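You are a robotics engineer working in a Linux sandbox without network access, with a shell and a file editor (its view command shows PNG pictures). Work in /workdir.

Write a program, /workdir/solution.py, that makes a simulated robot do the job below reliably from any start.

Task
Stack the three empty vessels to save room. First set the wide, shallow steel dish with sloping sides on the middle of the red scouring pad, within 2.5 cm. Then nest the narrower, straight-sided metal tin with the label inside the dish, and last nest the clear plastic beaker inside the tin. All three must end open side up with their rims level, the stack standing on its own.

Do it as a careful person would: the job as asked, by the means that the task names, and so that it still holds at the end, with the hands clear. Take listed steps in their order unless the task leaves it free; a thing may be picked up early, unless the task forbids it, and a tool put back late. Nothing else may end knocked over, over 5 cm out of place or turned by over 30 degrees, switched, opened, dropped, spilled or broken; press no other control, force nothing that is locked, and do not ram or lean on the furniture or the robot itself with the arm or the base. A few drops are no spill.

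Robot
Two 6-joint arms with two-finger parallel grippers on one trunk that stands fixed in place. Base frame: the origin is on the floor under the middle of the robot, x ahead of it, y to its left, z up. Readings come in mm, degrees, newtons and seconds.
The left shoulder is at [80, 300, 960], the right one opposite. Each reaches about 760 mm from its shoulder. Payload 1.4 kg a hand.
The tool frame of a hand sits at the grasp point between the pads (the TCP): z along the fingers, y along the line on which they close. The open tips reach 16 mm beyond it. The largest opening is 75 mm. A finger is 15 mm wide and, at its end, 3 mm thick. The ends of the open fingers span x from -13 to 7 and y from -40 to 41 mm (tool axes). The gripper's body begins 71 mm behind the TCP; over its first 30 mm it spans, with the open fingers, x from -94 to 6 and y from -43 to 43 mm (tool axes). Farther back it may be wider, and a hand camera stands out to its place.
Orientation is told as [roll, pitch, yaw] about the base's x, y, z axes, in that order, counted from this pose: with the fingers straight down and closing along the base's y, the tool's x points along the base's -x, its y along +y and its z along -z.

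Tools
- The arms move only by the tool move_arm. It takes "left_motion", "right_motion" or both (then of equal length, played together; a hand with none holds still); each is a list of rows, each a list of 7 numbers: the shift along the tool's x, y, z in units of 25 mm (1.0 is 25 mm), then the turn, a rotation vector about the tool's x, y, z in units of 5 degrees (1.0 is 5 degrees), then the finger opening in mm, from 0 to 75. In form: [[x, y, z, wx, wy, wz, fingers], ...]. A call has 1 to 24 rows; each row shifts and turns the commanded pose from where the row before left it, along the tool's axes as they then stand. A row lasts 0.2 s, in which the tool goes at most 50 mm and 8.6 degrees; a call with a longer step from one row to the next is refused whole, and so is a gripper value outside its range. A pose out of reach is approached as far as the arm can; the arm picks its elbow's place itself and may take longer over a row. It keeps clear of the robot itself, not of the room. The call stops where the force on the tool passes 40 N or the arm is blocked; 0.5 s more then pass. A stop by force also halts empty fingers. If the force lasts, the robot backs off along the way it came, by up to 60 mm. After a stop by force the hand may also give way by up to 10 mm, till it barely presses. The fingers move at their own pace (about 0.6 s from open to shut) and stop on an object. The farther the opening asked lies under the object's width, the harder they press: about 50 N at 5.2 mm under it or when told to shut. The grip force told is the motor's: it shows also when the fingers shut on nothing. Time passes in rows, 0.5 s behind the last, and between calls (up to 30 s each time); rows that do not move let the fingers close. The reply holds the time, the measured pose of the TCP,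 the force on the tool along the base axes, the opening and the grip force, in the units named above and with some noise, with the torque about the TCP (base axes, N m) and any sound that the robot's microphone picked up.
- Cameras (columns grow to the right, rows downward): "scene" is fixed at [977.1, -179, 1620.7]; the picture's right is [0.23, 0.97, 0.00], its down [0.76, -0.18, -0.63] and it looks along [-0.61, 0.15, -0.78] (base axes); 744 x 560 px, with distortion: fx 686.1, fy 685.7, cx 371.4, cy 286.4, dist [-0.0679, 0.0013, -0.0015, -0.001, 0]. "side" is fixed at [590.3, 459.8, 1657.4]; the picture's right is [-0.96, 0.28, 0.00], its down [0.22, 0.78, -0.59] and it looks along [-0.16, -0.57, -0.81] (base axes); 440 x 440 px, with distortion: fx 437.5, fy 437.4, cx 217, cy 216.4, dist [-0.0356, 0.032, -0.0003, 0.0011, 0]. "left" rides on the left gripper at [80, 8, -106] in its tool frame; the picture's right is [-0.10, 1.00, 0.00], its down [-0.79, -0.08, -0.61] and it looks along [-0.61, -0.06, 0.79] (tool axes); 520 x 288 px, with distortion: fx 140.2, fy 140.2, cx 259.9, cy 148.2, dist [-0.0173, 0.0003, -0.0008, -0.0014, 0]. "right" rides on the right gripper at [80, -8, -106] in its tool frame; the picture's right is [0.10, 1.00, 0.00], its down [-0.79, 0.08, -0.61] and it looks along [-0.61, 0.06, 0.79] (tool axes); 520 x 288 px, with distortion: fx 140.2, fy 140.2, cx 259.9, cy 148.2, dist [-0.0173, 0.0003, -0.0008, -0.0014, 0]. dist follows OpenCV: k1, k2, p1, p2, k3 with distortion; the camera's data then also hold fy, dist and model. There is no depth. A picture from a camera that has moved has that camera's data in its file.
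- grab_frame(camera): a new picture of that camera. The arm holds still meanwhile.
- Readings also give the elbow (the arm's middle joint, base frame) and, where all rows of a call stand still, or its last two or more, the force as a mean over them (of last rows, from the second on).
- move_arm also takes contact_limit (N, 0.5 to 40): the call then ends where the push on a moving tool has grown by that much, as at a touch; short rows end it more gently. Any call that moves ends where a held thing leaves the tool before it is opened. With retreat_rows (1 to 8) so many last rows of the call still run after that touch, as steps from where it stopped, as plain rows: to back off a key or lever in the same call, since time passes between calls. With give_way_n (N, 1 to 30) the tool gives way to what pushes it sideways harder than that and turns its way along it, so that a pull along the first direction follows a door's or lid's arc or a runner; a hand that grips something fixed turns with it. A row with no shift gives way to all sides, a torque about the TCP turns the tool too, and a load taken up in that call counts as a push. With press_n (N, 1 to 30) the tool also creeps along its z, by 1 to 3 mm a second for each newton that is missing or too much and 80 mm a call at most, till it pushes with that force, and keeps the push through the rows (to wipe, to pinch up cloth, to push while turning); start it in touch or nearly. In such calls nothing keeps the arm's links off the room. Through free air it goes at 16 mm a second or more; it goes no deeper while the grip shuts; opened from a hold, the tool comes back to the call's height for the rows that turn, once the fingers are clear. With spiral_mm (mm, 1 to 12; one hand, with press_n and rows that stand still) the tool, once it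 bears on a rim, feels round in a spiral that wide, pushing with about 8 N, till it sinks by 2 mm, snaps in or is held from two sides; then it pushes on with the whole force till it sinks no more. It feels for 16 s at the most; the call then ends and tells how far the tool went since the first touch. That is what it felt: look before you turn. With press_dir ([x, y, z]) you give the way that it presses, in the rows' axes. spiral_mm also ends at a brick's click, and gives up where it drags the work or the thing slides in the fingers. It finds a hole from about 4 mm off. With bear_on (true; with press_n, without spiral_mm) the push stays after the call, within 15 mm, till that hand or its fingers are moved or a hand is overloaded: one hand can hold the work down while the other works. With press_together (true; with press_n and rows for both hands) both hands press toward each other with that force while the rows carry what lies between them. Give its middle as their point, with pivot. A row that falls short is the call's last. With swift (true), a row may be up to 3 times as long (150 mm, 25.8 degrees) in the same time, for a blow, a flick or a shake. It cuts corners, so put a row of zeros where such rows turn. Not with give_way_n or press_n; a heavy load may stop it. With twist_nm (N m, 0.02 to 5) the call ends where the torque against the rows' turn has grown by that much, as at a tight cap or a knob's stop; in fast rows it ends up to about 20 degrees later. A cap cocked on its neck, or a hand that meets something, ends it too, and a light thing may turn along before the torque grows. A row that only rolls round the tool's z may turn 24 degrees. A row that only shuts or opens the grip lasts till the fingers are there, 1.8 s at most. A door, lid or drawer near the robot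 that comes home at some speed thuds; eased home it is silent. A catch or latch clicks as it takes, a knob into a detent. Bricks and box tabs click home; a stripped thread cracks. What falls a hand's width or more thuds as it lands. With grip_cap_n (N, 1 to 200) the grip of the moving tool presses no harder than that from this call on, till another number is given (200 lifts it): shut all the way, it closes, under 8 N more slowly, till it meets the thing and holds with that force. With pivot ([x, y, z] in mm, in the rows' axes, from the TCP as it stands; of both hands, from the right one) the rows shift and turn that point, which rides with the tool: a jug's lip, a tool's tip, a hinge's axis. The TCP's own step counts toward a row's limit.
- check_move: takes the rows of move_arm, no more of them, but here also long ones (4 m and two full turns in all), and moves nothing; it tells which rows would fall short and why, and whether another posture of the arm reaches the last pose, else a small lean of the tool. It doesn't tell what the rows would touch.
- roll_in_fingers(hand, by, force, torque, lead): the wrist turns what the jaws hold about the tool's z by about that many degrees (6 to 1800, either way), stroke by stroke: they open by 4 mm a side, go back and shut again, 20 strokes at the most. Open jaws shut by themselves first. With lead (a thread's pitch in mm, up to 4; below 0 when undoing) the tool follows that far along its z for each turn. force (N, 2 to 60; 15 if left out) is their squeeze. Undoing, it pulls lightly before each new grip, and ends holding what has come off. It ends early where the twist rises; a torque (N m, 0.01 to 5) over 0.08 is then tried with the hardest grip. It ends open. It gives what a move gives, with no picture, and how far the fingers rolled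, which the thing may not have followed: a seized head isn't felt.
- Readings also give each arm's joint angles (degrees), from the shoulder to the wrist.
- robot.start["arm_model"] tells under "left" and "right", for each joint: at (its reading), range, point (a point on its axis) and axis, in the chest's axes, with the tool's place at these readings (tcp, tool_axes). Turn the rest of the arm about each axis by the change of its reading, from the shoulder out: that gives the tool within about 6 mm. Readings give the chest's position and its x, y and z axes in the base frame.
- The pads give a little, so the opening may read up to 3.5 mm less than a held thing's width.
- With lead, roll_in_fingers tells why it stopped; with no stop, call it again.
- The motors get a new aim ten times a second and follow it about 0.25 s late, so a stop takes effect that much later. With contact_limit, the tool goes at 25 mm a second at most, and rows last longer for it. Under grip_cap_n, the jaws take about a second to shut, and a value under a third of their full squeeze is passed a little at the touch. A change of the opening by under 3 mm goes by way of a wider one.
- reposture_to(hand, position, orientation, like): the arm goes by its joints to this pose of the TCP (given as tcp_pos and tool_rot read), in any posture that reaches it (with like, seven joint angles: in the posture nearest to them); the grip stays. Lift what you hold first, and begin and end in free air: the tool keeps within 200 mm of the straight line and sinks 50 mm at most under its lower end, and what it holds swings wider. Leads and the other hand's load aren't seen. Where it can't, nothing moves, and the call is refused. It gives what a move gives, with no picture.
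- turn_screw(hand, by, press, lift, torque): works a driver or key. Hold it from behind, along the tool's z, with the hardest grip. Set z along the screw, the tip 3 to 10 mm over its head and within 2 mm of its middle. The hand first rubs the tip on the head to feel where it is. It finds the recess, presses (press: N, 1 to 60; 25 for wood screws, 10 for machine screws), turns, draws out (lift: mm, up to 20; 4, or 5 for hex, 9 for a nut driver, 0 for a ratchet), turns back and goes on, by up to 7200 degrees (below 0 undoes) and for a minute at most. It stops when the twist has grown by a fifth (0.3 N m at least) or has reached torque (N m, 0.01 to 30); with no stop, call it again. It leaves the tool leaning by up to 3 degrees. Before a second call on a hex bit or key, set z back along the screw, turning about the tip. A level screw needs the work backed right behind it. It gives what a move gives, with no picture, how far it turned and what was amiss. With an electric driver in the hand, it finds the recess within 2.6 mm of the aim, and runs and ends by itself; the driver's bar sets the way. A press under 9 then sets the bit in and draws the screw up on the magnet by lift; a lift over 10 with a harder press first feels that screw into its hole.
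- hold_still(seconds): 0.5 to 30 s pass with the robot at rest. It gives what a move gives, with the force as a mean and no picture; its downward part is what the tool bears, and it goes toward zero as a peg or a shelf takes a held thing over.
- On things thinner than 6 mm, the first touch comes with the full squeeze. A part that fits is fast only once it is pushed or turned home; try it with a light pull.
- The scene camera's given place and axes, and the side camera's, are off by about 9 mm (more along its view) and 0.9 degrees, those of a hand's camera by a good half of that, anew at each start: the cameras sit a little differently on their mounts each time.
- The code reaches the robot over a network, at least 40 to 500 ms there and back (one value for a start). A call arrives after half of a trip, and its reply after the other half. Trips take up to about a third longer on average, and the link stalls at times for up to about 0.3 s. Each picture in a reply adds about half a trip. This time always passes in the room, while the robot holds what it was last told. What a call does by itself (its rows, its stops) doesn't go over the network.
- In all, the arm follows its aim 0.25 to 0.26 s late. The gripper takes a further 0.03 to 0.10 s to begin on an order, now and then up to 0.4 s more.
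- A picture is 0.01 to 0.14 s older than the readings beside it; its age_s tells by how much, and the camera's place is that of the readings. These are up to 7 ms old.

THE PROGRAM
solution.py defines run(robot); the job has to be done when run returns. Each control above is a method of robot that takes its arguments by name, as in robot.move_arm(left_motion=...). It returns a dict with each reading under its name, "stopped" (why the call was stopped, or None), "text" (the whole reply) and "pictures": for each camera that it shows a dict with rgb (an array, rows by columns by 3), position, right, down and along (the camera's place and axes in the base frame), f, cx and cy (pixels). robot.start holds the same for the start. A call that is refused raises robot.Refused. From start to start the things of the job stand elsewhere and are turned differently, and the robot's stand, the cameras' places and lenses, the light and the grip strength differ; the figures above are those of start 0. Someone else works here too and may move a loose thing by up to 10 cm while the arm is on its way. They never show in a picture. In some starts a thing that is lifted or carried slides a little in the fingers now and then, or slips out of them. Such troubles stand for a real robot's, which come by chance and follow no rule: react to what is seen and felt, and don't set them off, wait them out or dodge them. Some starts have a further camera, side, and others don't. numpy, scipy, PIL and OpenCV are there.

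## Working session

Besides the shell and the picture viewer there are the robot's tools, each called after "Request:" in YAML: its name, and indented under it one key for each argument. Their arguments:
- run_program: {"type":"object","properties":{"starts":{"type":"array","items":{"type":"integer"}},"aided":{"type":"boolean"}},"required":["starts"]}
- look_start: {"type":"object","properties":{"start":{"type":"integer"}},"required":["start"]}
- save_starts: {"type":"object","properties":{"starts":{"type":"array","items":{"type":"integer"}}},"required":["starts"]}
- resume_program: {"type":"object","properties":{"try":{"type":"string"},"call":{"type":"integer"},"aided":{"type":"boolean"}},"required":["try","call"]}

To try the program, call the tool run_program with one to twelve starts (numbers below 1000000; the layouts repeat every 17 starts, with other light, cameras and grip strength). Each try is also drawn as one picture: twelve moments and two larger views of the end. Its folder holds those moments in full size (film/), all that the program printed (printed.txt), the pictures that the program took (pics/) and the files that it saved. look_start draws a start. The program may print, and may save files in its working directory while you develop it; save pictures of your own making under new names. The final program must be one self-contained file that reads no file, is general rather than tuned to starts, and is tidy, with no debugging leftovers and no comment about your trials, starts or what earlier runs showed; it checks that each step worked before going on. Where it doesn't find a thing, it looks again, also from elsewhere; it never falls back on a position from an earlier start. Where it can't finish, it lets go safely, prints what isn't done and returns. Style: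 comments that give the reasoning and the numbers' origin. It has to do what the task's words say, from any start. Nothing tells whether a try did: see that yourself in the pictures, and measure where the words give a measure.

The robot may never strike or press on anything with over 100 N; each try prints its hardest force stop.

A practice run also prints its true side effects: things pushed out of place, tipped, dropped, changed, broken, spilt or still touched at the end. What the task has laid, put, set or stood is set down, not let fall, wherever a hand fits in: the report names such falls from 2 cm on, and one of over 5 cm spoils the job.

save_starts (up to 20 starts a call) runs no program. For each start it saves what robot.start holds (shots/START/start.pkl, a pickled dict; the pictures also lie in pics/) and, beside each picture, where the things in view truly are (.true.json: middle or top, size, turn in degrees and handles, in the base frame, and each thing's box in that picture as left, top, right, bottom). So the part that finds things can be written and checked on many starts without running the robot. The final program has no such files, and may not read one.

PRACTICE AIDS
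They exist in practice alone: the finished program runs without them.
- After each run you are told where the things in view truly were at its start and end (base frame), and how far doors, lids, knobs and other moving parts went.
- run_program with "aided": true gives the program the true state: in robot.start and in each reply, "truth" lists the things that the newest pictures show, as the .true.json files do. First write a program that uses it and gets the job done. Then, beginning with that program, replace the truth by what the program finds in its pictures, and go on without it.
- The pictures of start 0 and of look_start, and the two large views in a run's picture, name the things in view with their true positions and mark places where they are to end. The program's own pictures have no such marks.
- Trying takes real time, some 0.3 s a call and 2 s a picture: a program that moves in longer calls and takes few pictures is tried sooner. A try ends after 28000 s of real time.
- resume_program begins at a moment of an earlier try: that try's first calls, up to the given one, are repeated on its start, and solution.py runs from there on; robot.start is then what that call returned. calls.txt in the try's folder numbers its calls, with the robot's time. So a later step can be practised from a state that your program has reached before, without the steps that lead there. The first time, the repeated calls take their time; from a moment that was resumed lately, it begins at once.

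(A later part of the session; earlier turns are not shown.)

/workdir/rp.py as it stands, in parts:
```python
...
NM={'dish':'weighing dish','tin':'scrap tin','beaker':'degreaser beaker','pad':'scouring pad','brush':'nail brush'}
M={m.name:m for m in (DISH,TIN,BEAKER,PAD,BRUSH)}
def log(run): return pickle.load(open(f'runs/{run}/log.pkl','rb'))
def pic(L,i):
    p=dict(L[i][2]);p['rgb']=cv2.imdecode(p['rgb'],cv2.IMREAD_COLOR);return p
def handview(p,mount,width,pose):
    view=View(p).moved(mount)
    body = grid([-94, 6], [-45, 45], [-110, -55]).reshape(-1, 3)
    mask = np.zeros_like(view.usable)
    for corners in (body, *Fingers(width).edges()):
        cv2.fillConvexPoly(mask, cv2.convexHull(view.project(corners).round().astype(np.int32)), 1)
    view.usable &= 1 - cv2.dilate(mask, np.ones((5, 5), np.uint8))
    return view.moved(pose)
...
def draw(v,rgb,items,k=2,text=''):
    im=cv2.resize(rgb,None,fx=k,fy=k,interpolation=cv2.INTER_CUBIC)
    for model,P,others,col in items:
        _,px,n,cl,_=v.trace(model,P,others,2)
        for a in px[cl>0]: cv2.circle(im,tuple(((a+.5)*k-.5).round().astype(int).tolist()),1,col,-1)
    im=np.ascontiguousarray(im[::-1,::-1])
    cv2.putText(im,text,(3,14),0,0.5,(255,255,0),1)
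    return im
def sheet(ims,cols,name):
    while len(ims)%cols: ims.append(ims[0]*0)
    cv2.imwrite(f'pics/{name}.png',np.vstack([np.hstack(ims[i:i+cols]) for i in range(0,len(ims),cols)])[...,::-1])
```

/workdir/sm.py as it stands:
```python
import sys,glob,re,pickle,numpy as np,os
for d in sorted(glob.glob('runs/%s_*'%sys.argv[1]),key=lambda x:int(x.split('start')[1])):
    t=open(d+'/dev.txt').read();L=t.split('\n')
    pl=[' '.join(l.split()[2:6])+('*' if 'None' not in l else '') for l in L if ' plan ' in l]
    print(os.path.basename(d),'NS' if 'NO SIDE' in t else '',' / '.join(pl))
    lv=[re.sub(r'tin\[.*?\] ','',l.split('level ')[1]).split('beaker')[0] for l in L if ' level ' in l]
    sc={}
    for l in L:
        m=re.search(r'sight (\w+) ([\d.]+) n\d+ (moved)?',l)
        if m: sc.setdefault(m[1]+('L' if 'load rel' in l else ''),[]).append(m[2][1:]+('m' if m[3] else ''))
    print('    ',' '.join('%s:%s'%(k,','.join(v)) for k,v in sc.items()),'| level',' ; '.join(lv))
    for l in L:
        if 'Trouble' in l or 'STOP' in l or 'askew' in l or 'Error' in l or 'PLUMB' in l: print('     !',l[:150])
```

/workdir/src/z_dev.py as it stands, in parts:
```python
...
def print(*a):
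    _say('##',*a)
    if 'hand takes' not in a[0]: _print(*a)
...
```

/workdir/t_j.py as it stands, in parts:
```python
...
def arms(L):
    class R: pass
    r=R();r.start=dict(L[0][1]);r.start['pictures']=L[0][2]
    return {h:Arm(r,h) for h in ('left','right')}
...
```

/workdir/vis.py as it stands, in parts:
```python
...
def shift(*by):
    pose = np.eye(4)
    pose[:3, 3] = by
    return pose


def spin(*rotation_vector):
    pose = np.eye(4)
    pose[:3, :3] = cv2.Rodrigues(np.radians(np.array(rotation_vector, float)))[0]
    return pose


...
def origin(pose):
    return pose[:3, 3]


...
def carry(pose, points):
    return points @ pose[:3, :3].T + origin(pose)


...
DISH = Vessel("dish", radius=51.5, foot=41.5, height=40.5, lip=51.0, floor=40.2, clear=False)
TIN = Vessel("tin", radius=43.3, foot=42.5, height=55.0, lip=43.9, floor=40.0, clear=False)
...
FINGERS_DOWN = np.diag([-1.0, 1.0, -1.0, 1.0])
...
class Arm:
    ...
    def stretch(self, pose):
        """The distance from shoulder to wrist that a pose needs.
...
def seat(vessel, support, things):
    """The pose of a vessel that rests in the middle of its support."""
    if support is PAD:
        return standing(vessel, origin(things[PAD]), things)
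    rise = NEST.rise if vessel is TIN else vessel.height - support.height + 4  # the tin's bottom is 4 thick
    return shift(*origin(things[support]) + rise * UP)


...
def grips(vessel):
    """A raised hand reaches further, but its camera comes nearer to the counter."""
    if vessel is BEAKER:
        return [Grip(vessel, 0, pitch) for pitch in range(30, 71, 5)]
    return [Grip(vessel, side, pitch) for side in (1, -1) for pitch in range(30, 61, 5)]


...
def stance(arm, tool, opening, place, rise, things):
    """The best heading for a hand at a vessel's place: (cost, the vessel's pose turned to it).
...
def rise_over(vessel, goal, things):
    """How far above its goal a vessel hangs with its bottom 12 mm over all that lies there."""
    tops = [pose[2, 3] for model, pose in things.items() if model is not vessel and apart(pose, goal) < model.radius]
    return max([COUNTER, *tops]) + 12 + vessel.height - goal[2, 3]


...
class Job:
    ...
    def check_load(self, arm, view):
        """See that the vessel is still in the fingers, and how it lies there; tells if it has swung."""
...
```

Request:
run_program:
  starts: [62,63,64,65,66,67,68,69]
  aided: true

```text
start 62: the program ran to its end; ended at 361 s after 165 calls; force stops 0; side effects: none; picture: runs/015_start62/film.png
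truly, at the start (base frame, mm): weighing dish middle [523.0, -227.0, 820.0], turned 27.0 degrees; scouring pad middle [513.0, -94.0, 805.0], turned 179.0 degrees; scrap tin middle [515.0, -380.0, 828.0], turned -66.0 degrees; degreaser beaker middle [608.0, 36.0, 843.0], turned 56.0 degrees; nail brush middle [575.0, 205.0, 817.0], turned -90.0 degrees; jaws drawer middle [652.0, 235.0, 687.0], slid to 0.0 (shut 0.0, open 420.0); green start button middle [736.0, -385.0, 850.0], slid to -0.0 (shut 0.0, open 4.0); black stop button middle [736.0, -435.0, 850.0], slid to -0.0 (shut 0.0, open 4.0); blue count clear button middle [736.0, -485.0, 850.0], slid to -0.0 (shut 0.0, open 4.0); collets drawer middle [652.0, 235.0, 557.0], slid to 0.0 (shut 0.0, open 420.0); cell light switch middle [732.0, -556.0, 852.0], turned to 90.0 degrees (shut 0.0, open 90.0); console emergency stop middle [719.0, -600.0, 935.0], slid to 0.0 (shut 0.0, open 8.0)
truly, at the end (base frame, mm): weighing dish middle [517.0, -87.0, 829.0], turned 58.0 degrees; scouring pad middle [516.0, -93.0, 804.0], turned 179.0 degrees; scrap tin middle [516.0, -88.0, 853.0], turned -20.0 degrees; degreaser beaker middle [522.0, -96.0, 871.0], turned 38.0 degrees; nail brush middle [575.0, 205.0, 817.0], turned -90.0 degrees; green start button middle [736.0, -385.0, 850.0], slid to -0.0 (shut 0.0, open 4.0); black stop button middle [736.0, -435.0, 850.0], slid to -0.0 (shut 0.0, open 4.0); blue count clear button middle [736.0, -485.0, 850.0], slid to -0.0 (shut 0.0, open 4.0)
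truly, parts that move: jaws drawer slides from 0 (shut) to 420 (open) mm: 0 at the start, 0 to 0 on the way, 0 at the end; green start button slides from 0 (shut) to 4 (open) mm: -0 at the start, -0 to -0 on the way, -0 at the end; black stop button slides from 0 (shut) to 4 (open) mm: -0 at the start, -0 to -0 on the way, -0 at the end; blue count clear button slides from 0 (shut) to 4 (open) mm: -0 at the start, -0 to -0 on the way, -0 at the end; collets drawer slides from 0 (shut) to 420 (open) mm: 0 at the start, 0 to 0 on the way, 0 at the end; cell light switch turns from 0 (shut) to 90 (open) degrees: 90 at the start, 90 to 90 on the way, 90 at the end; console emergency stop slides from 0 (shut) to 8 (open) mm: 0 at the start, 0 to 0 on the way, 0 at the end; main switch turns from 0 (shut) to 90 (open) degrees: 90 at the start, 90 to 90 on the way, 90 at the end
Trouble: the right arm was stopped: FAULT.
The tin lies 12 degrees askew.
The three vessels are stacked on the pad.

start 63: the program ran to its end; ended at 391 s after 165 calls; force stops 0; side effects: none; picture: runs/015_start63/film.png
truly, at the start (base frame, mm): weighing dish middle [615.0, -294.0, 820.0], turned -159.0 degrees; scouring pad middle [603.0, -88.0, 805.0], turned -180.0 degrees; scrap tin middle [705.0, -438.0, 828.0], turned 177.0 degrees; degreaser beaker middle [698.0, 92.0, 843.0], turned -74.0 degrees; nail brush middle [625.0, 215.0, 817.0], turned -90.0 degrees; jaws drawer middle [702.0, 185.0, 687.0], slid to 0.0 (shut 0.0, open 420.0); green start button middle [786.0, -435.0, 850.0], slid to -0.0 (shut 0.0, open 4.0); black stop button middle [786.0, -485.0, 850.0], slid to -0.0 (shut 0.0, open 4.0)
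truly, at the end (base frame, mm): weighing dish middle [609.0, -87.0, 829.0], turned -130.0 degrees; scouring pad middle [603.0, -88.0, 804.0], turned -179.0 degrees; scrap tin middle [609.0, -87.0, 853.0], turned -143.0 degrees; degreaser beaker middle [615.0, -90.0, 872.0], turned -92.0 degrees; nail brush middle [625.0, 215.0, 817.0], turned -90.0 degrees
truly, parts that move: jaws drawer slides from 0 (shut) to 420 (open) mm: 0 at the start, 0 to 0 on the way, 0 at the end; green start button slides from 0 (shut) to 4 (open) mm: -0 at the start, -0 to -0 on the way, -0 at the end; black stop button slides from 0 (shut) to 4 (open) mm: -0 at the start, -0 to -0 on the way, -0 at the end; blue count clear button slides from 0 (shut) to 4 (open) mm: -0 at the start, -0 to -0 on the way, -0 at the end; cell light switch turns from 0 (shut) to 90 (open) degrees: 90 at the start, 90 to 90 on the way, 90 at the end; console emergency stop slides from 0 (shut) to 8 (open) mm: 0 at the start, 0 to 0 on the way, 0 at the end; narrow cupboard door turns from 0 (shut) to 100 (open) degrees: 0 at the start, 0 to 0 on the way, 0 at the end; collets drawer slides from 0 (shut) to 420 (open) mm: 0 at the start, 0 to 0 on the way, 0 at the end
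Trouble: the right arm was stopped: FAULT.
Trouble: the right arm was stopped in row 10 (right hand): the held thing left the tool; the commanded pose is now the measured one.
The three vessels are stacked on the pad.

start 64: the program ran to its end; ended at 442 s after 177 calls; force stops 0; side effects: none; picture: runs/015_start64/film.png
truly, at the start (base frame, mm): weighing dish middle [579.0, -160.0, 820.0], turned 67.0 degrees; scouring pad middle [618.0, 0.0, 805.0], turned 158.0 degrees; scrap tin middle [630.0, -419.0, 828.0], turned 43.0 degrees; degreaser beaker middle [589.0, 131.0, 843.0], turned -13.0 degrees; nail brush middle [575.0, 269.0, 817.0], turned -90.0 degrees; jaws drawer middle [652.0, 185.0, 687.0], slid to 0.0 (shut 0.0, open 420.0); green start button middle [736.0, -435.0, 850.0], slid to -0.0 (shut 0.0, open 4.0); black stop button middle [736.0, -485.0, 850.0], slid to -0.0 (shut 0.0, open 4.0); blue count clear button middle [736.0, -535.0, 850.0], slid to -0.0 (shut 0.0, open 4.0); collets drawer middle [652.0, 185.0, 557.0], slid to 0.0 (shut 0.0, open 420.0)
truly, at the end (base frame, mm): weighing dish middle [623.0, 10.0, 829.0], turned 71.0 degrees; scouring pad middle [619.0, 1.0, 804.0], turned 158.0 degrees; scrap tin middle [623.0, 10.0, 853.0], turned 98.0 degrees; degreaser beaker middle [628.0, 3.0, 872.0], turned -23.0 degrees; nail brush middle [575.0, 269.0, 817.0], turned -90.0 degrees; green start button middle [736.0, -435.0, 850.0], slid to -0.0 (shut 0.0, open 4.0); black stop button middle [736.0, -485.0, 850.0], slid to -0.0 (shut 0.0, open 4.0)
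truly, parts that move: jaws drawer slides from 0 (shut) to 420 (open) mm: 0 at the start, 0 to 0 on the way, 0 at the end; green start button slides from 0 (shut) to 4 (open) mm: -0 at the start, -0 to -0 on the way, -0 at the end; black stop button slides from 0 (shut) to 4 (open) mm: -0 at the start, -0 to -0 on the way, -0 at the end; blue count clear button slides from 0 (shut) to 4 (open) mm: -0 at the start, -0 to -0 on the way, -0 at the end; collets drawer slides from 0 (shut) to 420 (open) mm: 0 at the start, 0 to 0 on the way, 0 at the end; cell light switch turns from 0 (shut) to 90 (open) degrees: 90 at the start, 90 to 90 on the way, 90 at the end; narrow cupboard door turns from 0 (shut) to 100 (open) degrees: 0 at the start, 0 to 0 on the way, 0 at the end; console emergency stop slides from 0 (shut) to 8 (open) mm: 0 at the start, 0 to 0 on the way, 0 at the end
Trouble: the right arm was stopped: FAULT.
Trouble: the right hand does not get the tin to its place.
The three vessels are stacked on the pad.

start 65: the program ran to its end; ended at 242 s after 106 calls; force stops 0; side effects: none; picture: runs/015_start65/film.png
truly, at the start (base frame, mm): weighing dish middle [632.0, -162.0, 820.0], turned -43.0 degrees; scouring pad middle [568.0, 64.0, 805.0], turned 114.0 degrees; scrap tin middle [633.0, -332.0, 828.0], turned 40.0 degrees; degreaser beaker middle [479.0, 238.0, 843.0], turned -59.0 degrees; nail brush middle [575.0, 285.0, 817.0], turned -90.0 degrees; jaws drawer middle [652.0, 235.0, 687.0], slid to 0.0 (shut 0.0, open 420.0); green start button middle [736.0, -385.0, 850.0], slid to -0.0 (shut 0.0, open 4.0); black stop button middle [736.0, -435.0, 850.0], slid to -0.0 (shut 0.0, open 4.0); blue count clear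 button middle [736.0, -485.0, 850.0], slid to -0.0 (shut 0.0, open 4.0); collets drawer middle [652.0, 235.0, 557.0], slid to 0.0 (shut 0.0, open 420.0); cell light switch middle [732.0, -556.0, 852.0], turned to 90.0 degrees (shut 0.0, open 90.0); console emergency stop middle [719.0, -600.0, 935.0], slid to 0.0 (shut 0.0, open 8.0)
truly, at the end (base frame, mm): weighing dish middle [574.0, 72.0, 829.0], turned -16.0 degrees; scouring pad middle [568.0, 65.0, 804.0], turned 114.0 degrees; scrap tin middle [574.0, 71.0, 853.0], turned 85.0 degrees; degreaser beaker middle [579.0, 69.0, 872.0], turned -73.0 degrees; nail brush middle [575.0, 285.0, 817.0], turned -90.0 degrees; green start button middle [736.0, -385.0, 850.0], slid to -0.0 (shut 0.0, open 4.0); black stop button middle [736.0, -435.0, 850.0], slid to -0.0 (shut 0.0, open 4.0)
truly, parts that move: jaws drawer slides from 0 (shut) to 420 (open) mm: 0 at the start, 0 to 0 on the way, 0 at the end; green start button slides from 0 (shut) to 4 (open) mm: -0 at the start, -0 to -0 on the way, -0 at the end; black stop button slides from 0 (shut) to 4 (open) mm: -0 at the start, -0 to -0 on the way, -0 at the end; blue count clear button slides from 0 (shut) to 4 (open) mm: -0 at the start, -0 to -0 on the way, -0 at the end; collets drawer slides from 0 (shut) to 420 (open) mm: 0 at the start, 0 to 0 on the way, 0 at the end; cell light switch turns from 0 (shut) to 90 (open) degrees: 90 at the start, 90 to 90 on the way, 90 at the end; console emergency stop slides from 0 (shut) to 8 (open) mm: 0 at the start, 0 to 0 on the way, 0 at the end; main switch turns from 0 (shut) to 90 (open) degrees: 90 at the start, 90 to 90 on the way, 90 at the end
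Trouble: the left arm was stopped: FAULT.
The three vessels are stacked on the pad.

start 66: the program ran to its end; ended at 257 s after 99 calls; force stops 0; side effects: scrap tin tipped; picture: runs/015_start66/film.png
truly, at the start (base frame, mm): weighing dish middle [648.0, -130.0, 820.0], turned -84.0 degrees; scouring pad middle [527.0, 88.0, 805.0], turned -162.0 degrees; scrap tin middle [503.0, -195.0, 828.0], turned 47.0 degrees; degreaser beaker middle [485.0, 239.0, 843.0], turned 6.0 degrees; nail brush middle [575.0, 387.0, 817.0], turned -90.0 degrees; jaws drawer middle [652.0, 185.0, 687.0], slid to 0.0 (shut 0.0, open 420.0); green start button middle [736.0, -435.0, 850.0], slid to -0.0 (shut 0.0, open 4.0); black stop button middle [736.0, -485.0, 850.0], slid to -0.0 (shut 0.0, open 4.0); blue count clear button middle [736.0, -535.0, 850.0], slid to -0.0 (shut 0.0, open 4.0); collets drawer middle [652.0, 185.0, 557.0], slid to 0.0 (shut 0.0, open 420.0)
truly, at the end (base frame, mm): weighing dish middle [524.0, 89.0, 829.0], turned -40.0 degrees; scouring pad middle [527.0, 88.0, 804.0], turned -162.0 degrees; scrap tin middle [500.0, -40.0, 843.0], turned 2.0 degrees; degreaser beaker middle [485.0, 239.0, 843.0], turned 6.0 degrees; nail brush middle [575.0, 387.0, 817.0], turned -90.0 degrees; green start button middle [736.0, -435.0, 850.0], slid to -0.0 (shut 0.0, open 4.0); black stop button middle [736.0, -485.0, 850.0], slid to -0.0 (shut 0.0, open 4.0)
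truly, parts that move: jaws drawer slides from 0 (shut) to 420 (open) mm: 0 at the start, 0 to 0 on the way, 0 at the end; green start button slides from 0 (shut) to 4 (open) mm: -0 at the start, -0 to -0 on the way, -0 at the end; black stop button slides from 0 (shut) to 4 (open) mm: -0 at the start, -0 to -0 on the way, -0 at the end; blue count clear button slides from 0 (shut) to 4 (open) mm: -0 at the start, -0 to -0 on the way, -0 at the end; collets drawer slides from 0 (shut) to 420 (open) mm: 0 at the start, 0 to 0 on the way, 0 at the end; narrow cupboard door turns from 0 (shut) to 100 (open) degrees: 0 at the start, 0 to 0 on the way, 0 at the end; cell light switch turns from 0 (shut) to 90 (open) degrees: 90 at the start, 90 to 90 on the way, 90 at the end; console emergency stop slides from 0 (shut) to 8 (open) mm: 0 at the start, 0 to 0 on the way, 0 at the end
Trouble: the right arm was stopped: FAULT.
Not done: the tin is not found, or not upright.

start 67: the program ran to its end; ended at 442 s after 196 calls; force stops 0; side effects: none; picture: runs/015_start67/film.png
truly, at the start (base frame, mm): weighing dish middle [564.0, 63.0, 820.0], turned 52.0 degrees; scouring pad middle [563.0, 248.0, 805.0], turned 177.0 degrees; scrap tin middle [672.0, -100.0, 828.0], turned 55.0 degrees; degreaser beaker middle [568.0, 386.0, 843.0], turned -31.0 degrees; nail brush middle [625.0, 494.0, 817.0], turned -90.0 degrees; jaws drawer middle [702.0, 235.0, 687.0], slid to 0.0 (shut 0.0, open 420.0); green start button middle [786.0, -385.0, 850.0], slid to -0.0 (shut 0.0, open 4.0); black stop button middle [786.0, -435.0, 850.0], slid to -0.0 (shut 0.0, open 4.0); blue count clear button middle [786.0, -485.0, 850.0], slid to -0.0 (shut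 0.0, open 4.0)
truly, at the end (base frame, mm): weighing dish middle [569.0, 249.0, 829.0], turned 61.0 degrees; scouring pad middle [566.0, 247.0, 804.0], turned 177.0 degrees; scrap tin middle [568.0, 249.0, 853.0], turned 73.0 degrees; degreaser beaker middle [574.0, 248.0, 872.0], turned -46.0 degrees; nail brush middle [625.0, 494.0, 817.0], turned -90.0 degrees
truly, parts that move: jaws drawer slides from 0 (shut) to 420 (open) mm: 0 at the start, 0 to 0 on the way, 0 at the end; green start button slides from 0 (shut) to 4 (open) mm: -0 at the start, -0 to -0 on the way, -0 at the end; black stop button slides from 0 (shut) to 4 (open) mm: -0 at the start, -0 to -0 on the way, -0 at the end; blue count clear button slides from 0 (shut) to 4 (open) mm: -0 at the start, -0 to -0 on the way, -0 at the end; collets drawer slides from 0 (shut) to 420 (open) mm: 0 at the start, 0 to 0 on the way, 0 at the end; cell light switch turns from 0 (shut) to 90 (open) degrees: 90 at the start, 90 to 90 on the way, 90 at the end
Trouble: the left camera does not see the dish.
Trouble: the left arm was stopped: FAULT.
The three vessels are stacked on the pad.

start 68: the program ran to its end; ended at 246 s after 108 calls; force stops 0; side effects: none; picture: runs/015_start68/film.png
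truly, at the start (base frame, mm): weighing dish middle [501.0, -82.0, 820.0], turned 2.0 degrees; scouring pad middle [564.0, 78.0, 805.0], turned -170.0 degrees; scrap tin middle [558.0, -290.0, 828.0], turned -41.0 degrees; degreaser beaker middle [570.0, 225.0, 843.0], turned -91.0 degrees; nail brush middle [639.0, 370.0, 817.0], turned -90.0 degrees; jaws drawer middle [652.0, 235.0, 687.0], slid to 0.0 (shut 0.0, open 420.0); green start button middle [736.0, -385.0, 850.0], slid to -0.0 (shut 0.0, open 4.0); black stop button middle [736.0, -435.0, 850.0], slid to -0.0 (shut 0.0, open 4.0); blue count clear button middle [736.0, -485.0, 850.0], slid to -0.0 (shut 0.0, open 4.0); collets drawer middle [652.0, 235.0, 557.0], slid to 0.0 (shut 0.0, open 420.0); cell light switch middle [732.0, -556.0, 852.0], turned to 90.0 degrees (shut 0.0, open 90.0); console emergency stop middle [719.0, -600.0, 935.0], slid to 0.0 (shut 0.0, open 8.0)
truly, at the end (base frame, mm): weighing dish middle [567.0, 82.0, 829.0], turned 18.0 degrees; scouring pad middle [564.0, 78.0, 804.0], turned -170.0 degrees; scrap tin middle [567.0, 82.0, 853.0], turned 15.0 degrees; degreaser beaker middle [575.0, 78.0, 872.0], turned -106.0 degrees; nail brush middle [639.0, 370.0, 817.0], turned -90.0 degrees; green start button middle [736.0, -385.0, 850.0], slid to -0.0 (shut 0.0, open 4.0); black stop button middle [736.0, -435.0, 850.0], slid to -0.0 (shut 0.0, open 4.0)
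truly, parts that move: jaws drawer slides from 0 (shut) to 420 (open) mm: 0 at the start, 0 to 0 on the way, 0 at the end; green start button slides from 0 (shut) to 4 (open) mm: -0 at the start, -0 to -0 on the way, -0 at the end; black stop button slides from 0 (shut) to 4 (open) mm: -0 at the start, -0 to -0 on the way, -0 at the end; blue count clear button slides from 0 (shut) to 4 (open) mm: -0 at the start, -0 to -0 on the way, -0 at the end; collets drawer slides from 0 (shut) to 420 (open) mm: 0 at the start, 0 to 0 on the way, 0 at the end; cell light switch turns from 0 (shut) to 90 (open) degrees: 90 at the start, 90 to 90 on the way, 90 at the end; console emergency stop slides from 0 (shut) to 8 (open) mm: 0 at the start, 0 to 0 on the way, 0 at the end; narrow cupboard door turns from 0 (shut) to 100 (open) degrees: 0 at the start, 0 to 0 on the way, 0 at the end
Trouble: the left arm was stopped: FAULT.
The three vessels are stacked on the pad.

start 69: the program ran to its end; ended at 294 s after 129 calls; force stops 0; side effects: none; picture: runs/015_start69/film.png
truly, at the start (base frame, mm): weighing dish middle [543.0, -193.0, 820.0], turned 171.0 degrees; scouring pad middle [682.0, -31.0, 805.0], turned 149.0 degrees; scrap tin middle [655.0, -461.0, 828.0], turned -10.0 degrees; degreaser beaker middle [537.0, 63.0, 843.0], turned 148.0 degrees; nail brush middle [625.0, 228.0, 817.0], turned -90.0 degrees; jaws drawer middle [702.0, 235.0, 687.0], slid to 0.0 (shut 0.0, open 420.0); green start button middle [786.0, -385.0, 850.0], slid to -0.0 (shut 0.0, open 4.0); black stop button middle [786.0, -435.0, 850.0], slid to -0.0 (shut 0.0, open 4.0); blue count clear button middle [786.0, -485.0, 850.0], slid to -0.0 (shut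 0.0, open 4.0)
truly, at the end (base frame, mm): weighing dish middle [687.0, -28.0, 829.0], turned 148.0 degrees; scouring pad middle [682.0, -31.0, 804.0], turned 149.0 degrees; scrap tin middle [687.0, -28.0, 853.0], turned -4.0 degrees; degreaser beaker middle [689.0, -29.0, 872.0], turned 135.0 degrees; nail brush middle [625.0, 228.0, 817.0], turned -90.0 degrees
truly, parts that move: jaws drawer slides from 0 (shut) to 420 (open) mm: 0 at the start, 0 to 0 on the way, 0 at the end; green start button slides from 0 (shut) to 4 (open) mm: -0 at the start, -0 to -0 on the way, -0 at the end; black stop button slides from 0 (shut) to 4 (open) mm: -0 at the start, -0 to -0 on the way, -0 at the end; blue count clear button slides from 0 (shut) to 4 (open) mm: -0 at the start, -0 to -0 on the way, -0 at the end; cell light switch turns from 0 (shut) to 90 (open) degrees: 90 at the start, 90 to 90 on the way, 90 at the end; console emergency stop slides from 0 (shut) to 8 (open) mm: 0 at the start, 0 to 0 on the way, 0 at the end; narrow cupboard door turns from 0 (shut) to 100 (open) degrees: 0 at the start, 0 to 0 on the way, 0 at the end; collets drawer slides from 0 (shut) to 420 (open) mm: 0 at the start, 0 to 0 on the way, 0 at the end
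Trouble: the right arm was stopped: FAULT.
The three vessels are stacked on the pad.
```

```bash
cd /workdir && for d in runs/015_*; do echo $d; grep "FAULT before\|FAULT after" $d/dev.txt | cut -c1-170; done; python sm.py 015 | grep -v "FAULT" | cut -c1-330; grep -B7 -A3 "does not get" runs/015_start64/dev.txt | cut -c1-230; grep -B4 -A2 -m1 "left the tool" runs/015_start63/dev.txt | cut -c1-200;  grep -B6 -A3 -m1 "does not see" runs/015_start67/dev.txt | cut -c1-200
```

```text
runs/015_start62
 111.8 FAULT before tin[511, -95, 806, 910] t30 ->
 115.7 FAULT after dish[513, -94, 809, 850] t0 tin[511, -95, 806, 910] t30 beaker[608, 36, 800, 885] t0
runs/015_start63
 127.5 FAULT before tin[668, -286, 800, 855] t0 ->
 132.1 FAULT after dish[608, -87, 809, 850] t0 tin[668, -286, 800, 855] t0 beaker[698, 92, 800, 885] t0
runs/015_start64
 129.3 FAULT before tin[640, -327, 800, 855] t0 ->
 134.7 FAULT after dish[621, 8, 809, 850] t0 tin[640, -327, 800, 855] t0 beaker[589, 131, 800, 885] t0
runs/015_start65
 185.8 FAULT before beaker[579, 69, 828, 915] t1 ->
 190.8 FAULT after dish[574, 72, 809, 850] t0 tin[574, 71, 824, 882] t1 beaker[579, 69, 828, 915] t1
runs/015_start66
 128.3 FAULT before tin[500, -40, 790, 897] t87 ->
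 132.8 FAULT after dish[524, 89, 809, 850] t0 tin[500, -40, 790, 897] t87 beaker[485, 239, 800, 885] t0
runs/015_start67
 117.5 FAULT before dish[553, 220, 809, 850] t0 ->
 121.5 FAULT after dish[553, 220, 809, 850] t0 tin[672, -100, 800, 855] t0 beaker[568, 386, 800, 885] t0
runs/015_start68
 194.1 FAULT before beaker[575, 78, 828, 915] t1 ->
 198.6 FAULT after dish[567, 82, 809, 850] t0 tin[567, 82, 824, 881] t1 beaker[575, 78, 828, 915] t1
runs/015_start69
 111.4 FAULT before tin[655, -335, 800, 855] t0 ->
 115.7 FAULT after dish[685, -28, 809, 850] t0 tin[655, -335, 800, 855] t0 beaker[537, 63, 800, 885] t0
015_start62  dish right -1 40 / tin right 1 40 / tin right 1 40 / tin right 1 40 / beaker left 0 55
     dish:.40,.49 padL:.85 tin:.70,.65,.36,.35,.39,.40 dishL:.64,.75,.77,.77,.75,.72,.70 beaker:.73,.50 tinL:.58,.48,.57 | level 0.57 tilt 12.2 nest 0.44 [ -3. -21.  -2.] t12  ; 0.50 tilt 3.3 nest 0.48 [11. 10. -5.] t3  ; 0.41 tilt 2.2 nest 0.44 [ 8.  6. -2.] t3 
     !  223.2 ## The tin lies 12 degrees askew.
015_start63  dish right 1 40 / tin right -1 55 / tin right 1 45 / tin right -1 50 / tin right 1 45 / beaker left 0 65
     dish:.45,.57 padL:.87 tin:.72,.58,.71,.63m,.75,.65,.74,.64 dishL:.75,.74 beaker:.61,.42 tinL:.65,.52,.50 | level 0.53 tilt 1.6 nest 0.59 [-5. -0.  1.] t1  ; 0.43 tilt 1.9 nest 0.55 [-1.  2. -3.] t1 
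     !  203.2 STOPPED stopped in row 10 (right hand): the held thing left the tool; the commanded pose is now the measured one
     !  203.2 ## Trouble: the right arm was stopped in row 10 (right hand): the held thing left the tool; the commanded pose is now the measured one.
015_start64 NS dish right -1 45 / tin right 1 55 / tin right -1 50 / tin right 1 50 / beaker left 0 55
     dish:.46,.52 padL:.80 tin:.77,.59,.73,.65,.79,.63 dishL:.80,.73,.71,.66,.65,.71,.65,.76,.75,.74 beaker:.49,.44 tinL:.48,.43,.38 | level 0.52 tilt 1.1 nest 0.50 [-4.  4. 19.] t1  ; 0.43 tilt 0.2 nest 0.47 [-3. -2. -4.] t1 
     !  233.0 ## Trouble: the right hand does not get the tin to its place.
015_start65 NS dish right 1 50 / tin right 1 55 / beaker left 0 40
     dish:.47,.56 padL:.85 tin:.78,.66 dishL:.78,.74,.72 beaker:.60,.42 tinL:.53 | level 0.57 tilt 1.7 nest 0.57 [-4. -8. 10.] t2  ; 0.50 tilt 2.3 nest 0.54 [-3. -8.  9.] t1 
015_start66  dish right 1 50 / tin right 1 50
     dish:.42,.55 padL:.81 tin:.72,.63 | level 
015_start67  dish left -1 40 / dish left -1 50 / dish left -1 40* / dish left -1 40 / tin right -1 55* / tin left -1 40 / beaker left 0 40
     dish:.45,.51,.64,.64,.49,.51 padL:.80 tin:.72,.60,.75,.58 dishL:.66,.72,.74 beaker:.59,.50 tinL:.42,.37,.42 | level 0.57 tilt 1.6 nest 0.58 [ 1.  3. -3.] t1  ; 0.37 tilt 1.7 nest 0.50 [-3.  1. -1.] t1 
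     !   43.0 ## Trouble: the left camera does not see the dish.
015_start68 NS dish left -1 40 / tin right 1 50 / beaker left 0 45
     dish:.57,.63 padL:.91 tin:.73,.66 dishL:.67,.73,.73 beaker:.67,.63 tinL:.57,.48 | level 0.55 tilt 1.7 nest 0.62 [-2.  4.  6.] t1  ; 0.45 tilt 2.2 nest 0.57 [8. 8. 2.] t1 
015_start69  dish right -1 50 / tin right -1 60 / tin right -1 60 / beaker right 0 70
     dish:.63,.63 padL:.84 tin:.68,.63,.69,.62 dishL:.67,.70 beaker:.79,.72 tinL:.57,.44 | level 0.57 tilt 2.0 nest 0.56 [-4.  1. -1.] t2  ; 0.48 tilt 1.1 nest 0.54 [ 0. -1.  1.] t1 
 223.5  sight dish 0.65 n3  corr [ 0.3  0.  -0.4] [ 0. -0. -0.] off [ -8. -10.  -9.] [0.2 2.4 0.7] | load rel [-16.4  -8.7  65.9] tilt [0.1 0.6] | tin[604, -1, 860, 917] t2 dish[621, 8, 809, 850] t0
 230.1   settle n3 [-16.5  -7.9   5.2] 0.2 st503
 230.1  load 0.63 w 4.8 d [-0.7  0.1  0.9] [-0.6  0.  -0.7] tin[604, 1, 864, 922] t2
 230.1  sight dish 0.71 n3  corr [-0.   0.6 -0.3] [ 0. -0. -0.] off [ -8.  -9. -10.] [0.3 2.6 0.6] | load rel [-15.8  -7.3  70.3] tilt [-0.3  0.2] | tin[604, 1, 864, 922] t2 dish[621, 8, 809, 850] t0
 233.0   settle n1 [-16.3  -7.8   1.2] 0.3 st503
 233.0  load 0.62 w 4.8 d [-0.  -0.1 -0.2] [ 0.2  0.  -0.2] tin[603, 1, 859, 918] t2
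 233.0  sight dish 0.65 n3  corr [-0.9  1.1 -1.3] [-0. -0. -0.] off [ -9.  -8. -11.] [0.3 2.1 0.6] | load rel [-16.6  -7.1  65. ] tilt [-0.5  0.4] | tin[603, 1, 859, 918] t2 dish[621, 8, 809, 850] t0
 233.0 ## Trouble: the right hand does not get the tin to its place.
 235.8   fingers 0 -> 4.8 moved [-0.8  0.4  1.6] dish[621, 8, 809, 850] t0 tin[603, 1, 859, 918] t2 beaker[589, 131, 800, 885] t0
 241.1   went right [0.5 2.1 3.3] 0.5
 243.3    down [-1.4 -0.5 18.4] want 15.0 got 13.9 tin[643, -323, 813, 881] t6
 193.9   settle n1 [0.1 1.2 1.1] 0.2 st478
 196.1   settle n0 [ 0.7 -1.9  1.3] 0.3 st473
 197.8   fingers 0 -> 5.0 moved [ 0.3  0.2 -1.3] dish[608, -87, 809, 850] t0 tin[697, -344, 799, 858] t2 beaker[698, 92, 800, 885] t0
 199.8  load 0.63 w 5.0 d [-6.2 -1.5  4.8] [-1.2 -2.7  1.1] tin[690, -344, 817, 873] t1
 203.2 STOPPED stopped in row 10 (right hand): the held thing left the tool; the commanded pose is now the measured one
 203.2 ## Trouble: the right arm was stopped in row 10 (right hand): the held thing left the tool; the commanded pose is now the measured one.
 204.6   fingers 0 -> 0.0 moved [ 0.  -0.4  0. ] dish[608, -87, 809, 850] t0 tin[675, -292, 800, 855] t0 beaker[698, 92, 800, 885] t0
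  14.5 mount right 0.82 [10.8 -1.2 -0.5]
  17.9   went right [-0.1 -0.9  1.5] 0.8
  17.9 survey pad[570, 244, 808] t0.0 dish[571, 60, 840] t0.0 tin[676, -103, 855] t0.0 beaker[577, 380, 885] t0.0 brush[632, 476, 834] t0.0
  17.9   true pad[563, 248, 800, 809] t0 dish[564, 63, 800, 841] t0 tin[672, -100, 800, 855] t0 beaker[568, 386, 800, 885] t0 brush[625, 494, 800, 834] t0
  17.9 plan dish left -1 40 None
  43.0   went left [-0.1  0.6 -4.4] 0.3
  43.0 ## Trouble: the left camera does not see the dish.
  50.0   fingers 60.0 -> 60.2 moved [ 0.  -0.1  0. ] dish[648, 31, 800, 841] t0 tin[672, -100, 800, 855] t0 beaker[568, 386, 800, 885] t0
  56.1   went left [-1.1 -1.3  1.6] 0.6
  59.6   went left [ 0.8 -0.3 -3.2] 0.6
```

```bash
cd /workdir && cat > t_sl.py <<'EOF'
from rp import *
import sys
for d in sorted(glob.glob('runs/01[0-9]_*')+glob.glob('runs/009_*')):
    L=log(d[5:]);prev=None;cur=None
    for i,e in enumerate(L):
        if e[0]=='sight' and not e[10]: cur=e[3];hand=e[2];prev=None;t0=None
        if e[0]=='move' and cur:
            k,rep,T=e[1:]
            if hand+'_motion' not in k: continue
            if k[hand+'_motion'][-1][6]>0: prev=None;continue
            r,p,y=rep[hand+'_tool_rot'];P=shift(*rep[hand+'_tcp_pos'])@spin(0,0,y)@spin(0,p,0)@spin(r,0,0)@FINGERS_DOWN
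            x=T[NM[cur]];rel=carry(inv(P),np.array(x['centre']));w=rep[hand+'_gripper_width'];f=rep[hand+'_gripper_force']
            if prev is None: t0=rep['time_s']
            elif norm(rel-prev[0])>6.5 or abs(w-prev[1])>0.9: print(d[5:],cur,'t+%.1f'%(rep['time_s']-t0),'rows',len(k[hand+'_motion']),'d',(rel-prev[0]).round(),'w',prev[1],w,'F',prev[2],f,'z',x['foot_top_z'][0],'tilt',x['tilt'],(rep['stopped'] or '')[:20])
            prev=rel,w,f
            if w<1: cur=None
EOF
python t_sl.py | grep -v "^009\|^011" | cut -c1-150; grep -h "fingers 0 ->" runs/014*/dev.txt | head -0; python - <<'EOF'
from rp import *
F=[]
for d in sorted(glob.glob('runs/01[2-5]_*')):
    L=log(d[5:]);f=[max(e[2]['left_gripper_force'],e[2]['right_gripper_force']) for e in L if e[0]=='move'];F.append('%s:%.0f'%(d.split('start')[1],np.median([x for x in f if x>5])))
print(' '.join(F))
EOF
```

```text
010_start11 tin t+6.3 rows 18 d [-3. -7.  0.] w 4.3 4.3 F 53.9 54.0 z 873.0 tilt 1 
010_start13 dish t+5.1 rows 12 d [ 2. -3.  5.] w 4.2 3.0 F 53.0 53.5 z 826.0 tilt 2 
010_start13 tin t+7.6 rows 24 d [ 1. -7. -2.] w 4.8 4.8 F 53.5 53.0 z 870.0 tilt 3 
010_start14 tin t+1.8 rows 6 d [21.  6. 15.] w 5.5 0.0 F 55.0 39.5 z 800.0 tilt 0 
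010_start7 dish t+5.8 rows 15 d [ 4. -7. -0.] w 4.0 4.0 F 59.8 60.1 z 834.0 tilt 0 
010_start7 tin t+7.4 rows 23 d [  5. -12.  -1.] w 5.4 5.4 F 60.0 60.0 z 871.0 tilt 2 
012_start36 dish t+5.9 rows 16 d [-2. -7.  1.] w 4.3 4.3 F 50.1 49.5 z 836.0 tilt 1 
012_start36 tin t+7.5 rows 24 d [  8. -13.  -5.] w 5.1 5.1 F 49.9 50.2 z 870.0 tilt 1 
012_start58 tin t+7.6 rows 23 d [  6. -13.   1.] w 5.0 4.7 F 60.1 59.9 z 866.0 tilt 3 
013_start35 tin t+7.5 rows 24 d [-3. -3.  7.] w 6.2 5.4 F 50.2 50.0 z 868.0 tilt 3 
013_start48 tin t+7.5 rows 23 d [ 2. -9. -3.] w 4.7 4.7 F 55.3 54.5 z 872.0 tilt 2 
014_start49 tin t+6.4 rows 18 d [1. 6. 4.] w 4.8 4.8 F 54.4 54.0 z 869.0 tilt 1 
014_start50 tin t+7.2 rows 16 d [-3. -7. -1.] w 5.0 5.0 F 49.9 49.8 z 876.0 tilt 1 
014_start51 tin t+1.9 rows 6 d [27.  1. 15.] w 4.6 0.0 F 50.1 38.4 z 800.0 tilt 0 
014_start51 tin t+7.6 rows 23 d [  4. -13.  -4.] w 4.8 4.8 F 49.9 49.9 z 871.0 tilt 1 
014_start53 tin t+4.5 rows 24 d [ 30. -74.  22.] w 5.8 0.0 F 50.1 38.6 z 800.0 tilt 0 stopped in row 9 (ri
014_start53 tin t+7.8 rows 24 d [  6. -16.  -4.] w 5.3 5.3 F 50.2 50.3 z 865.0 tilt 4 
014_start54 tin t+8.7 rows 23 d [ 7.  1. -2.] w 5.8 5.8 F 54.6 55.6 z 866.0 tilt 2 
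015_start62 tin t+11.2 rows 19 d [ 35. -14.  29.] w 4.5 0.0 F 53.8 40.4 z 806.0 tilt 30 stopped: FAULT
015_start63 tin t+11.2 rows 22 d [ 38. -36.  38.] w 5.3 0.0 F 51.8 37.1 z 800.0 tilt 0 stopped: FAULT
015_start63 tin t+5.4 rows 18 d [ 24. -68.  44.] w 5.0 0.0 F 51.6 40.1 z 800.0 tilt 0 stopped in row 10 (r
015_start64 tin t+2.1 rows 6 d [1. 1. 5.] w 6.1 5.1 F 53.3 53.0 z 812.0 tilt 5 
015_start64 tin t+11.9 rows 24 d [ 25. -17.  25.] w 5.1 0.0 F 53.0 40.8 z 800.0 tilt 0 stopped: FAULT
015_start64 tin t+2.2 rows 6 d [1. 1. 5.] w 6.5 5.1 F 53.5 52.8 z 813.0 tilt 4 
015_start64 tin t+8.5 rows 21 d [-2. -8.  1.] w 5.1 5.1 F 52.8 52.9 z 870.0 tilt 4 
015_start64 tin t+41.6 rows 21 d [-6.  7.  0.] w 4.8 4.4 F 53.6 53.1 z 826.0 tilt 7 
015_start64 tin t+8.2 rows 20 d [ 3. -6. -2.] w 6.1 6.1 F 52.7 52.7 z 871.0 tilt 0 
015_start65 tin t+8.0 rows 24 d [ 2. -9. -2.] w 5.0 5.0 F 55.4 55.2 z 869.0 tilt 4 
015_start65 beaker t+15.4 rows 5 d [45. -6. 58.] w 58.4 0.0 F 55.1 42.1 z 828.0 tilt 1 stopped: FAULT
015_start66 dish t+6.6 rows 16 d [-3.  2.  7.] w 4.8 4.1 F 54.0 54.0 z 827.0 tilt 3 
015_start66 tin t+11.3 rows 17 d [100. -45. -12.] w 4.8 0.0 F 53.6 38.8 z 790.0 tilt 87 stopped: FAULT
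015_start67 dish t+10.5 rows 17 d [ 15. -24.  25.] w 4.2 0.0 F 49.8 37.3 z 809.0 tilt 0 stopped: FAULT
015_start67 dish t+5.3 rows 11 d [2. 6. 1.] w 2.9 2.9 F 50.3 50.1 z 825.0 tilt 0 
015_start67 tin t+6.1 rows 15 d [-2. -6. -2.] w 4.5 4.5 F 49.7 50.1 z 877.0 tilt 1 
015_start68 tin t+7.7 rows 22 d [ 7. -8. -5.] w 5.1 5.1 F 50.1 50.1 z 868.0 tilt 1 
015_start68 beaker t+22.6 rows 6 d [16. -1. 27.] w 58.5 0.0 F 49.6 38.5 z 828.0 tilt 1 stopped: FAULT
015_start69 tin t+10.3 rows 24 d [ 41. -28.  15.] w 5.4 0.0 F 50.0 35.8 z 800.0 tilt 0 stopped: FAULT
35:50 36:50 37:55 39:52 58:60 35:50 40:59 42:55 43:56 45:54 46:52 47:53 48:55 49:54 50:50 51:50 52:50 53:50 54:55 55:54 56:52 57:59 59:55 60:56 61:51 62:54 63:52 64:53 65:55 66:54 67:50 68:50 69:50
```

```bash
cd /workdir && cat > t_sp.py <<'EOF'
from rp import *
ims=[]
for run,k in (('014_start53',0),('015_start63',None),('014_start60',0),('013_start35',0)):
    L=log(run);E=[(i,e) for i,e in enumerate(L) if e[0]=='load' and e[3]=='tin']
    if k is None:
        j=[i for i,e in enumerate(L) if e[0]=='move' and 'left the' in (e[2]['stopped'] or '')][0];e=[e for i,e in E if i<j][-1]
    else: e=E[k][1]
    _,pi,hand,name,held,ap,mount,width,T=e;p=pic(L,pi);v=handview(p,mount,width,mount)
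    import types
    arm=types.SimpleNamespace(width=width,mount=mount,load=TIN,held=held);j=types.SimpleNamespace(insist=lambda s,*a:0);Job.check_load(j,arm,v)
    print(run,'TCP in tin',origin(inv(arm.held)).round(1),'tip',carry(inv(arm.held),np.array([[0,0,16.],[-13,0,16],[7,0,16]])).round(1).tolist())
    ims.append(draw(v,p['rgb'],[],3,'')[150:700,450:1100].copy())
sheet(ims,2,'b1')
EOF
python t_sp.py
```

```text
014_start53 TCP in tin [  0.7 -40.3  -6.1] tip [[13.2, -40.5, -16.0], [21.3, -40.7, -5.9], [8.8, -40.4, -21.5]]
015_start63 TCP in tin [ -4.7 -41.3  -5. ] tip [[7.0, -41.5, -15.8], [15.8, -41.4, -6.2], [2.3, -41.5, -21.0]]
014_start60 TCP in tin [-4.2 41.6 -4.2] tip [[5.6, 41.5, -16.8], [15.9, 41.5, -8.8], [0.1, 41.5, -21.2]]
013_start35 TCP in tin [  1.9 -39.2  -8.6] tip [[15.1, -39.2, -17.7], [22.4, -39.9, -7.0], [11.1, -38.8, -23.4]]
```

View /workdir/pics/b1.png

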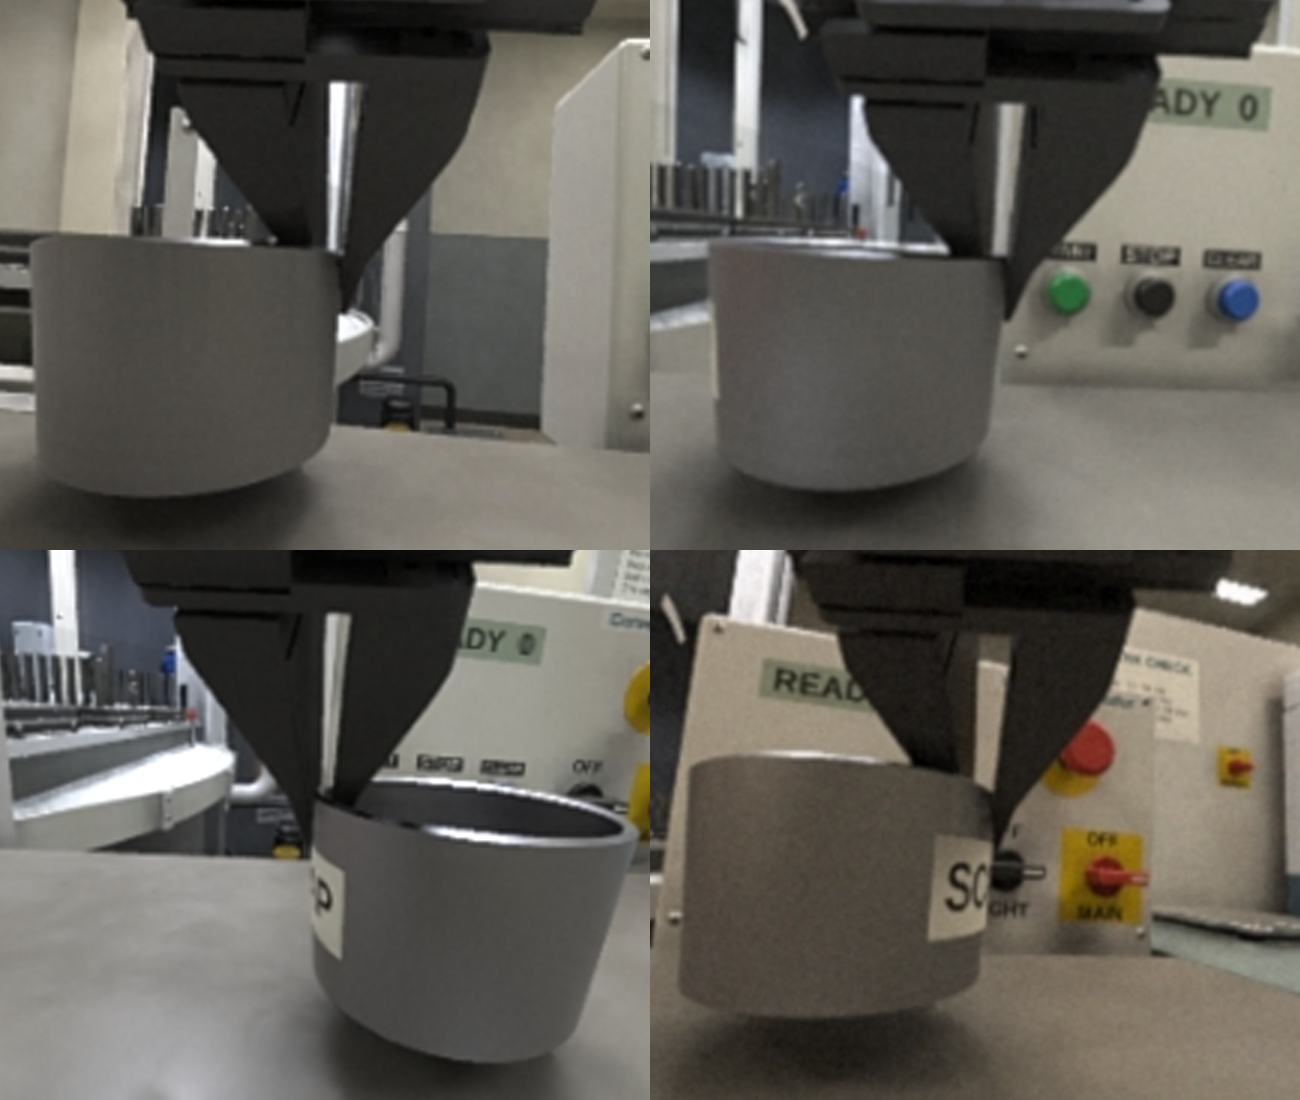

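```bash
cd /workdir && awk '/plan tin/{n++} n==2' runs/015_start64/dev.txt | cut -c1-215 | sed 's/corr.*off/off/' | head -22; cat > t_pl.py <<'EOF'
from rp import *
import types
L=log('015_start64');st=dict(L[0][1]);st['pictures']={c:{**p,'rgb':np.zeros((4,4,3))} for c,p in L[0][2].items()}
j=Job(types.SimpleNamespace(start=st));S=[e for e in L if e[0]=='survey'];things={M[k]:p for k,p in S[2][2].items()}
arm=j.arms[1];arm.offset=np.array([-8.,-10,-9]);arm.lean=spin(0.2,2.4,0.7)
goal=seat(TIN,DISH,things)
for g in grips(TIN):
    o=[]
    for place in (things[TIN],goal):
        r=rise_over(TIN,place,things);c,t=stance(arm,g.tool,g.opening,place,r,things)
        o.append('%.1f st%s'%(c,None if t is None else round(arm.stretch(shift(0,0,r)@t@g.tool))))
    print(g.side,g.pitch,o)
EOF
python t_pl.py
```

```text
 165.2 plan tin right -1 50 None
 186.4   went right [-0.4  0.6 -1.4] 0.5
 186.4  sight tin 0.73 n3  off [-6. -3. -6.] [-0.6  2.3  1.5]  tin[640, -327, 800, 855] t0
 190.6   settle n1 [0.5 1.  0.2] 0.2 st418
 190.6  sight tin 0.65 n3  off [-5. -1. -7.] [-0.5  2.5  1.4]  tin[640, -327, 800, 855] t0
 190.6 ## The right hand takes the tin to the dish.
 195.2   settle n2 [-1.2 -0.9 -1. ] 0.2 st413
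 197.7   settle n0 [-1.9  0.9 -2. ] 0.2 st406
 199.5   fingers 0 -> 6.5 moved [ 0.4  0.4 -0.2] dish[621, 8, 809, 850] t0 tin[644, -327, 800, 856] t1 beaker[589, 131, 800, 885] t0
 201.7  load 0.58 w 5.1 d [-3.3 -1.1  4.5] [ 0.  -6.4 -0.9] tin[643, -326, 813, 875] t4
 208.0   went right [ 0.6 -1.6 -2.2] 1.0
 208.0  load 0.59 w 5.1 d [-0.8 -0.4 -3.9] [ 1.6 -4.3 -1.3] tin[619, -4, 870, 932] t4
 208.0  sight dish 0.80 n3  off [ -8. -10.  -9.] [0.1 2.7 0.8] | load rel [ -3.9 -11.3  79.6] tilt [-4.5  2.7] | tin[619, -4, 870, 932] t4 dish[621, 8, 809, 850] t0
 211.2   settle n1 [-7.3 -4.2  0.3] 0.3 st504
 211.2  load 0.65 w 4.8 d [0.2 0.3 0.8] [-0.3 -1.6  0.6] tin[613, 6, 858, 916] t1
 211.2  sight dish 0.73 n3  off [-10.  -7. -10.] [0.3 2.4 0.6] | load rel [-7.5 -1.8 64.3] tilt [-1.6 -0.4] | tin[613, 6, 858, 916] t1 dish[621, 8, 809, 850] t0
 216.1   settle n2 [-16.4  -6.6   1.9] 0.2 st502
 216.1  load 0.65 w 4.8 d [-0.4 -0.4  0.1] [-1.2 -0.6 -0.8] tin[605, -1, 862, 920] t1
 216.1  sight dish 0.71 n3  off [-9. -9. -9.] [0.2 2.2 0.7] | load rel [-16.2  -9.2  69.1] tilt [-0.9 -0.8] | tin[605, -1, 862, 920] t1 dish[621, 8, 809, 850] t0
 218.8   settle n1 [-19.6  -8.4   3.2] 0.4 st502
 218.8  load 0.61 w 4.8 d [-0.7  0.   0.1] [-0.1  0.1 -1. ] tin[602, -2, 863, 920] t1
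 218.8  sight dish 0.66 n3  off [ -8. -10.  -9.] [0.3 2.4 0.6] | load rel [-17.9  -9.8  68.9] tilt [-0.1  0.5] | tin[602, -2, 863, 920] t1 dish[621, 8, 809, 850] t0
1 30 ['8.6 st483', 'inf stNone']
1 35 ['1.0 st472', 'inf stNone']
1 40 ['0.0 st451', 'inf stNone']
1 45 ['0.0 st432', '19.5 st495']
1 50 ['0.0 st414', '3.8 st477']
1 55 ['0.0 st397', '0.0 st464']
1 60 ['4.8 st382', '0.0 st448']
-1 30 ['8.2 st483', 'inf stNone']
-1 35 ['0.6 st470', 'inf stNone']
-1 40 ['0.0 st450', 'inf stNone']
-1 45 ['0.0 st431', '19.0 st495']
-1 50 ['0.0 st413', '3.6 st476']
-1 55 ['0.0 st396', '0.0 st464']
-1 60 ['4.8 st380', '0.0 st447']
```

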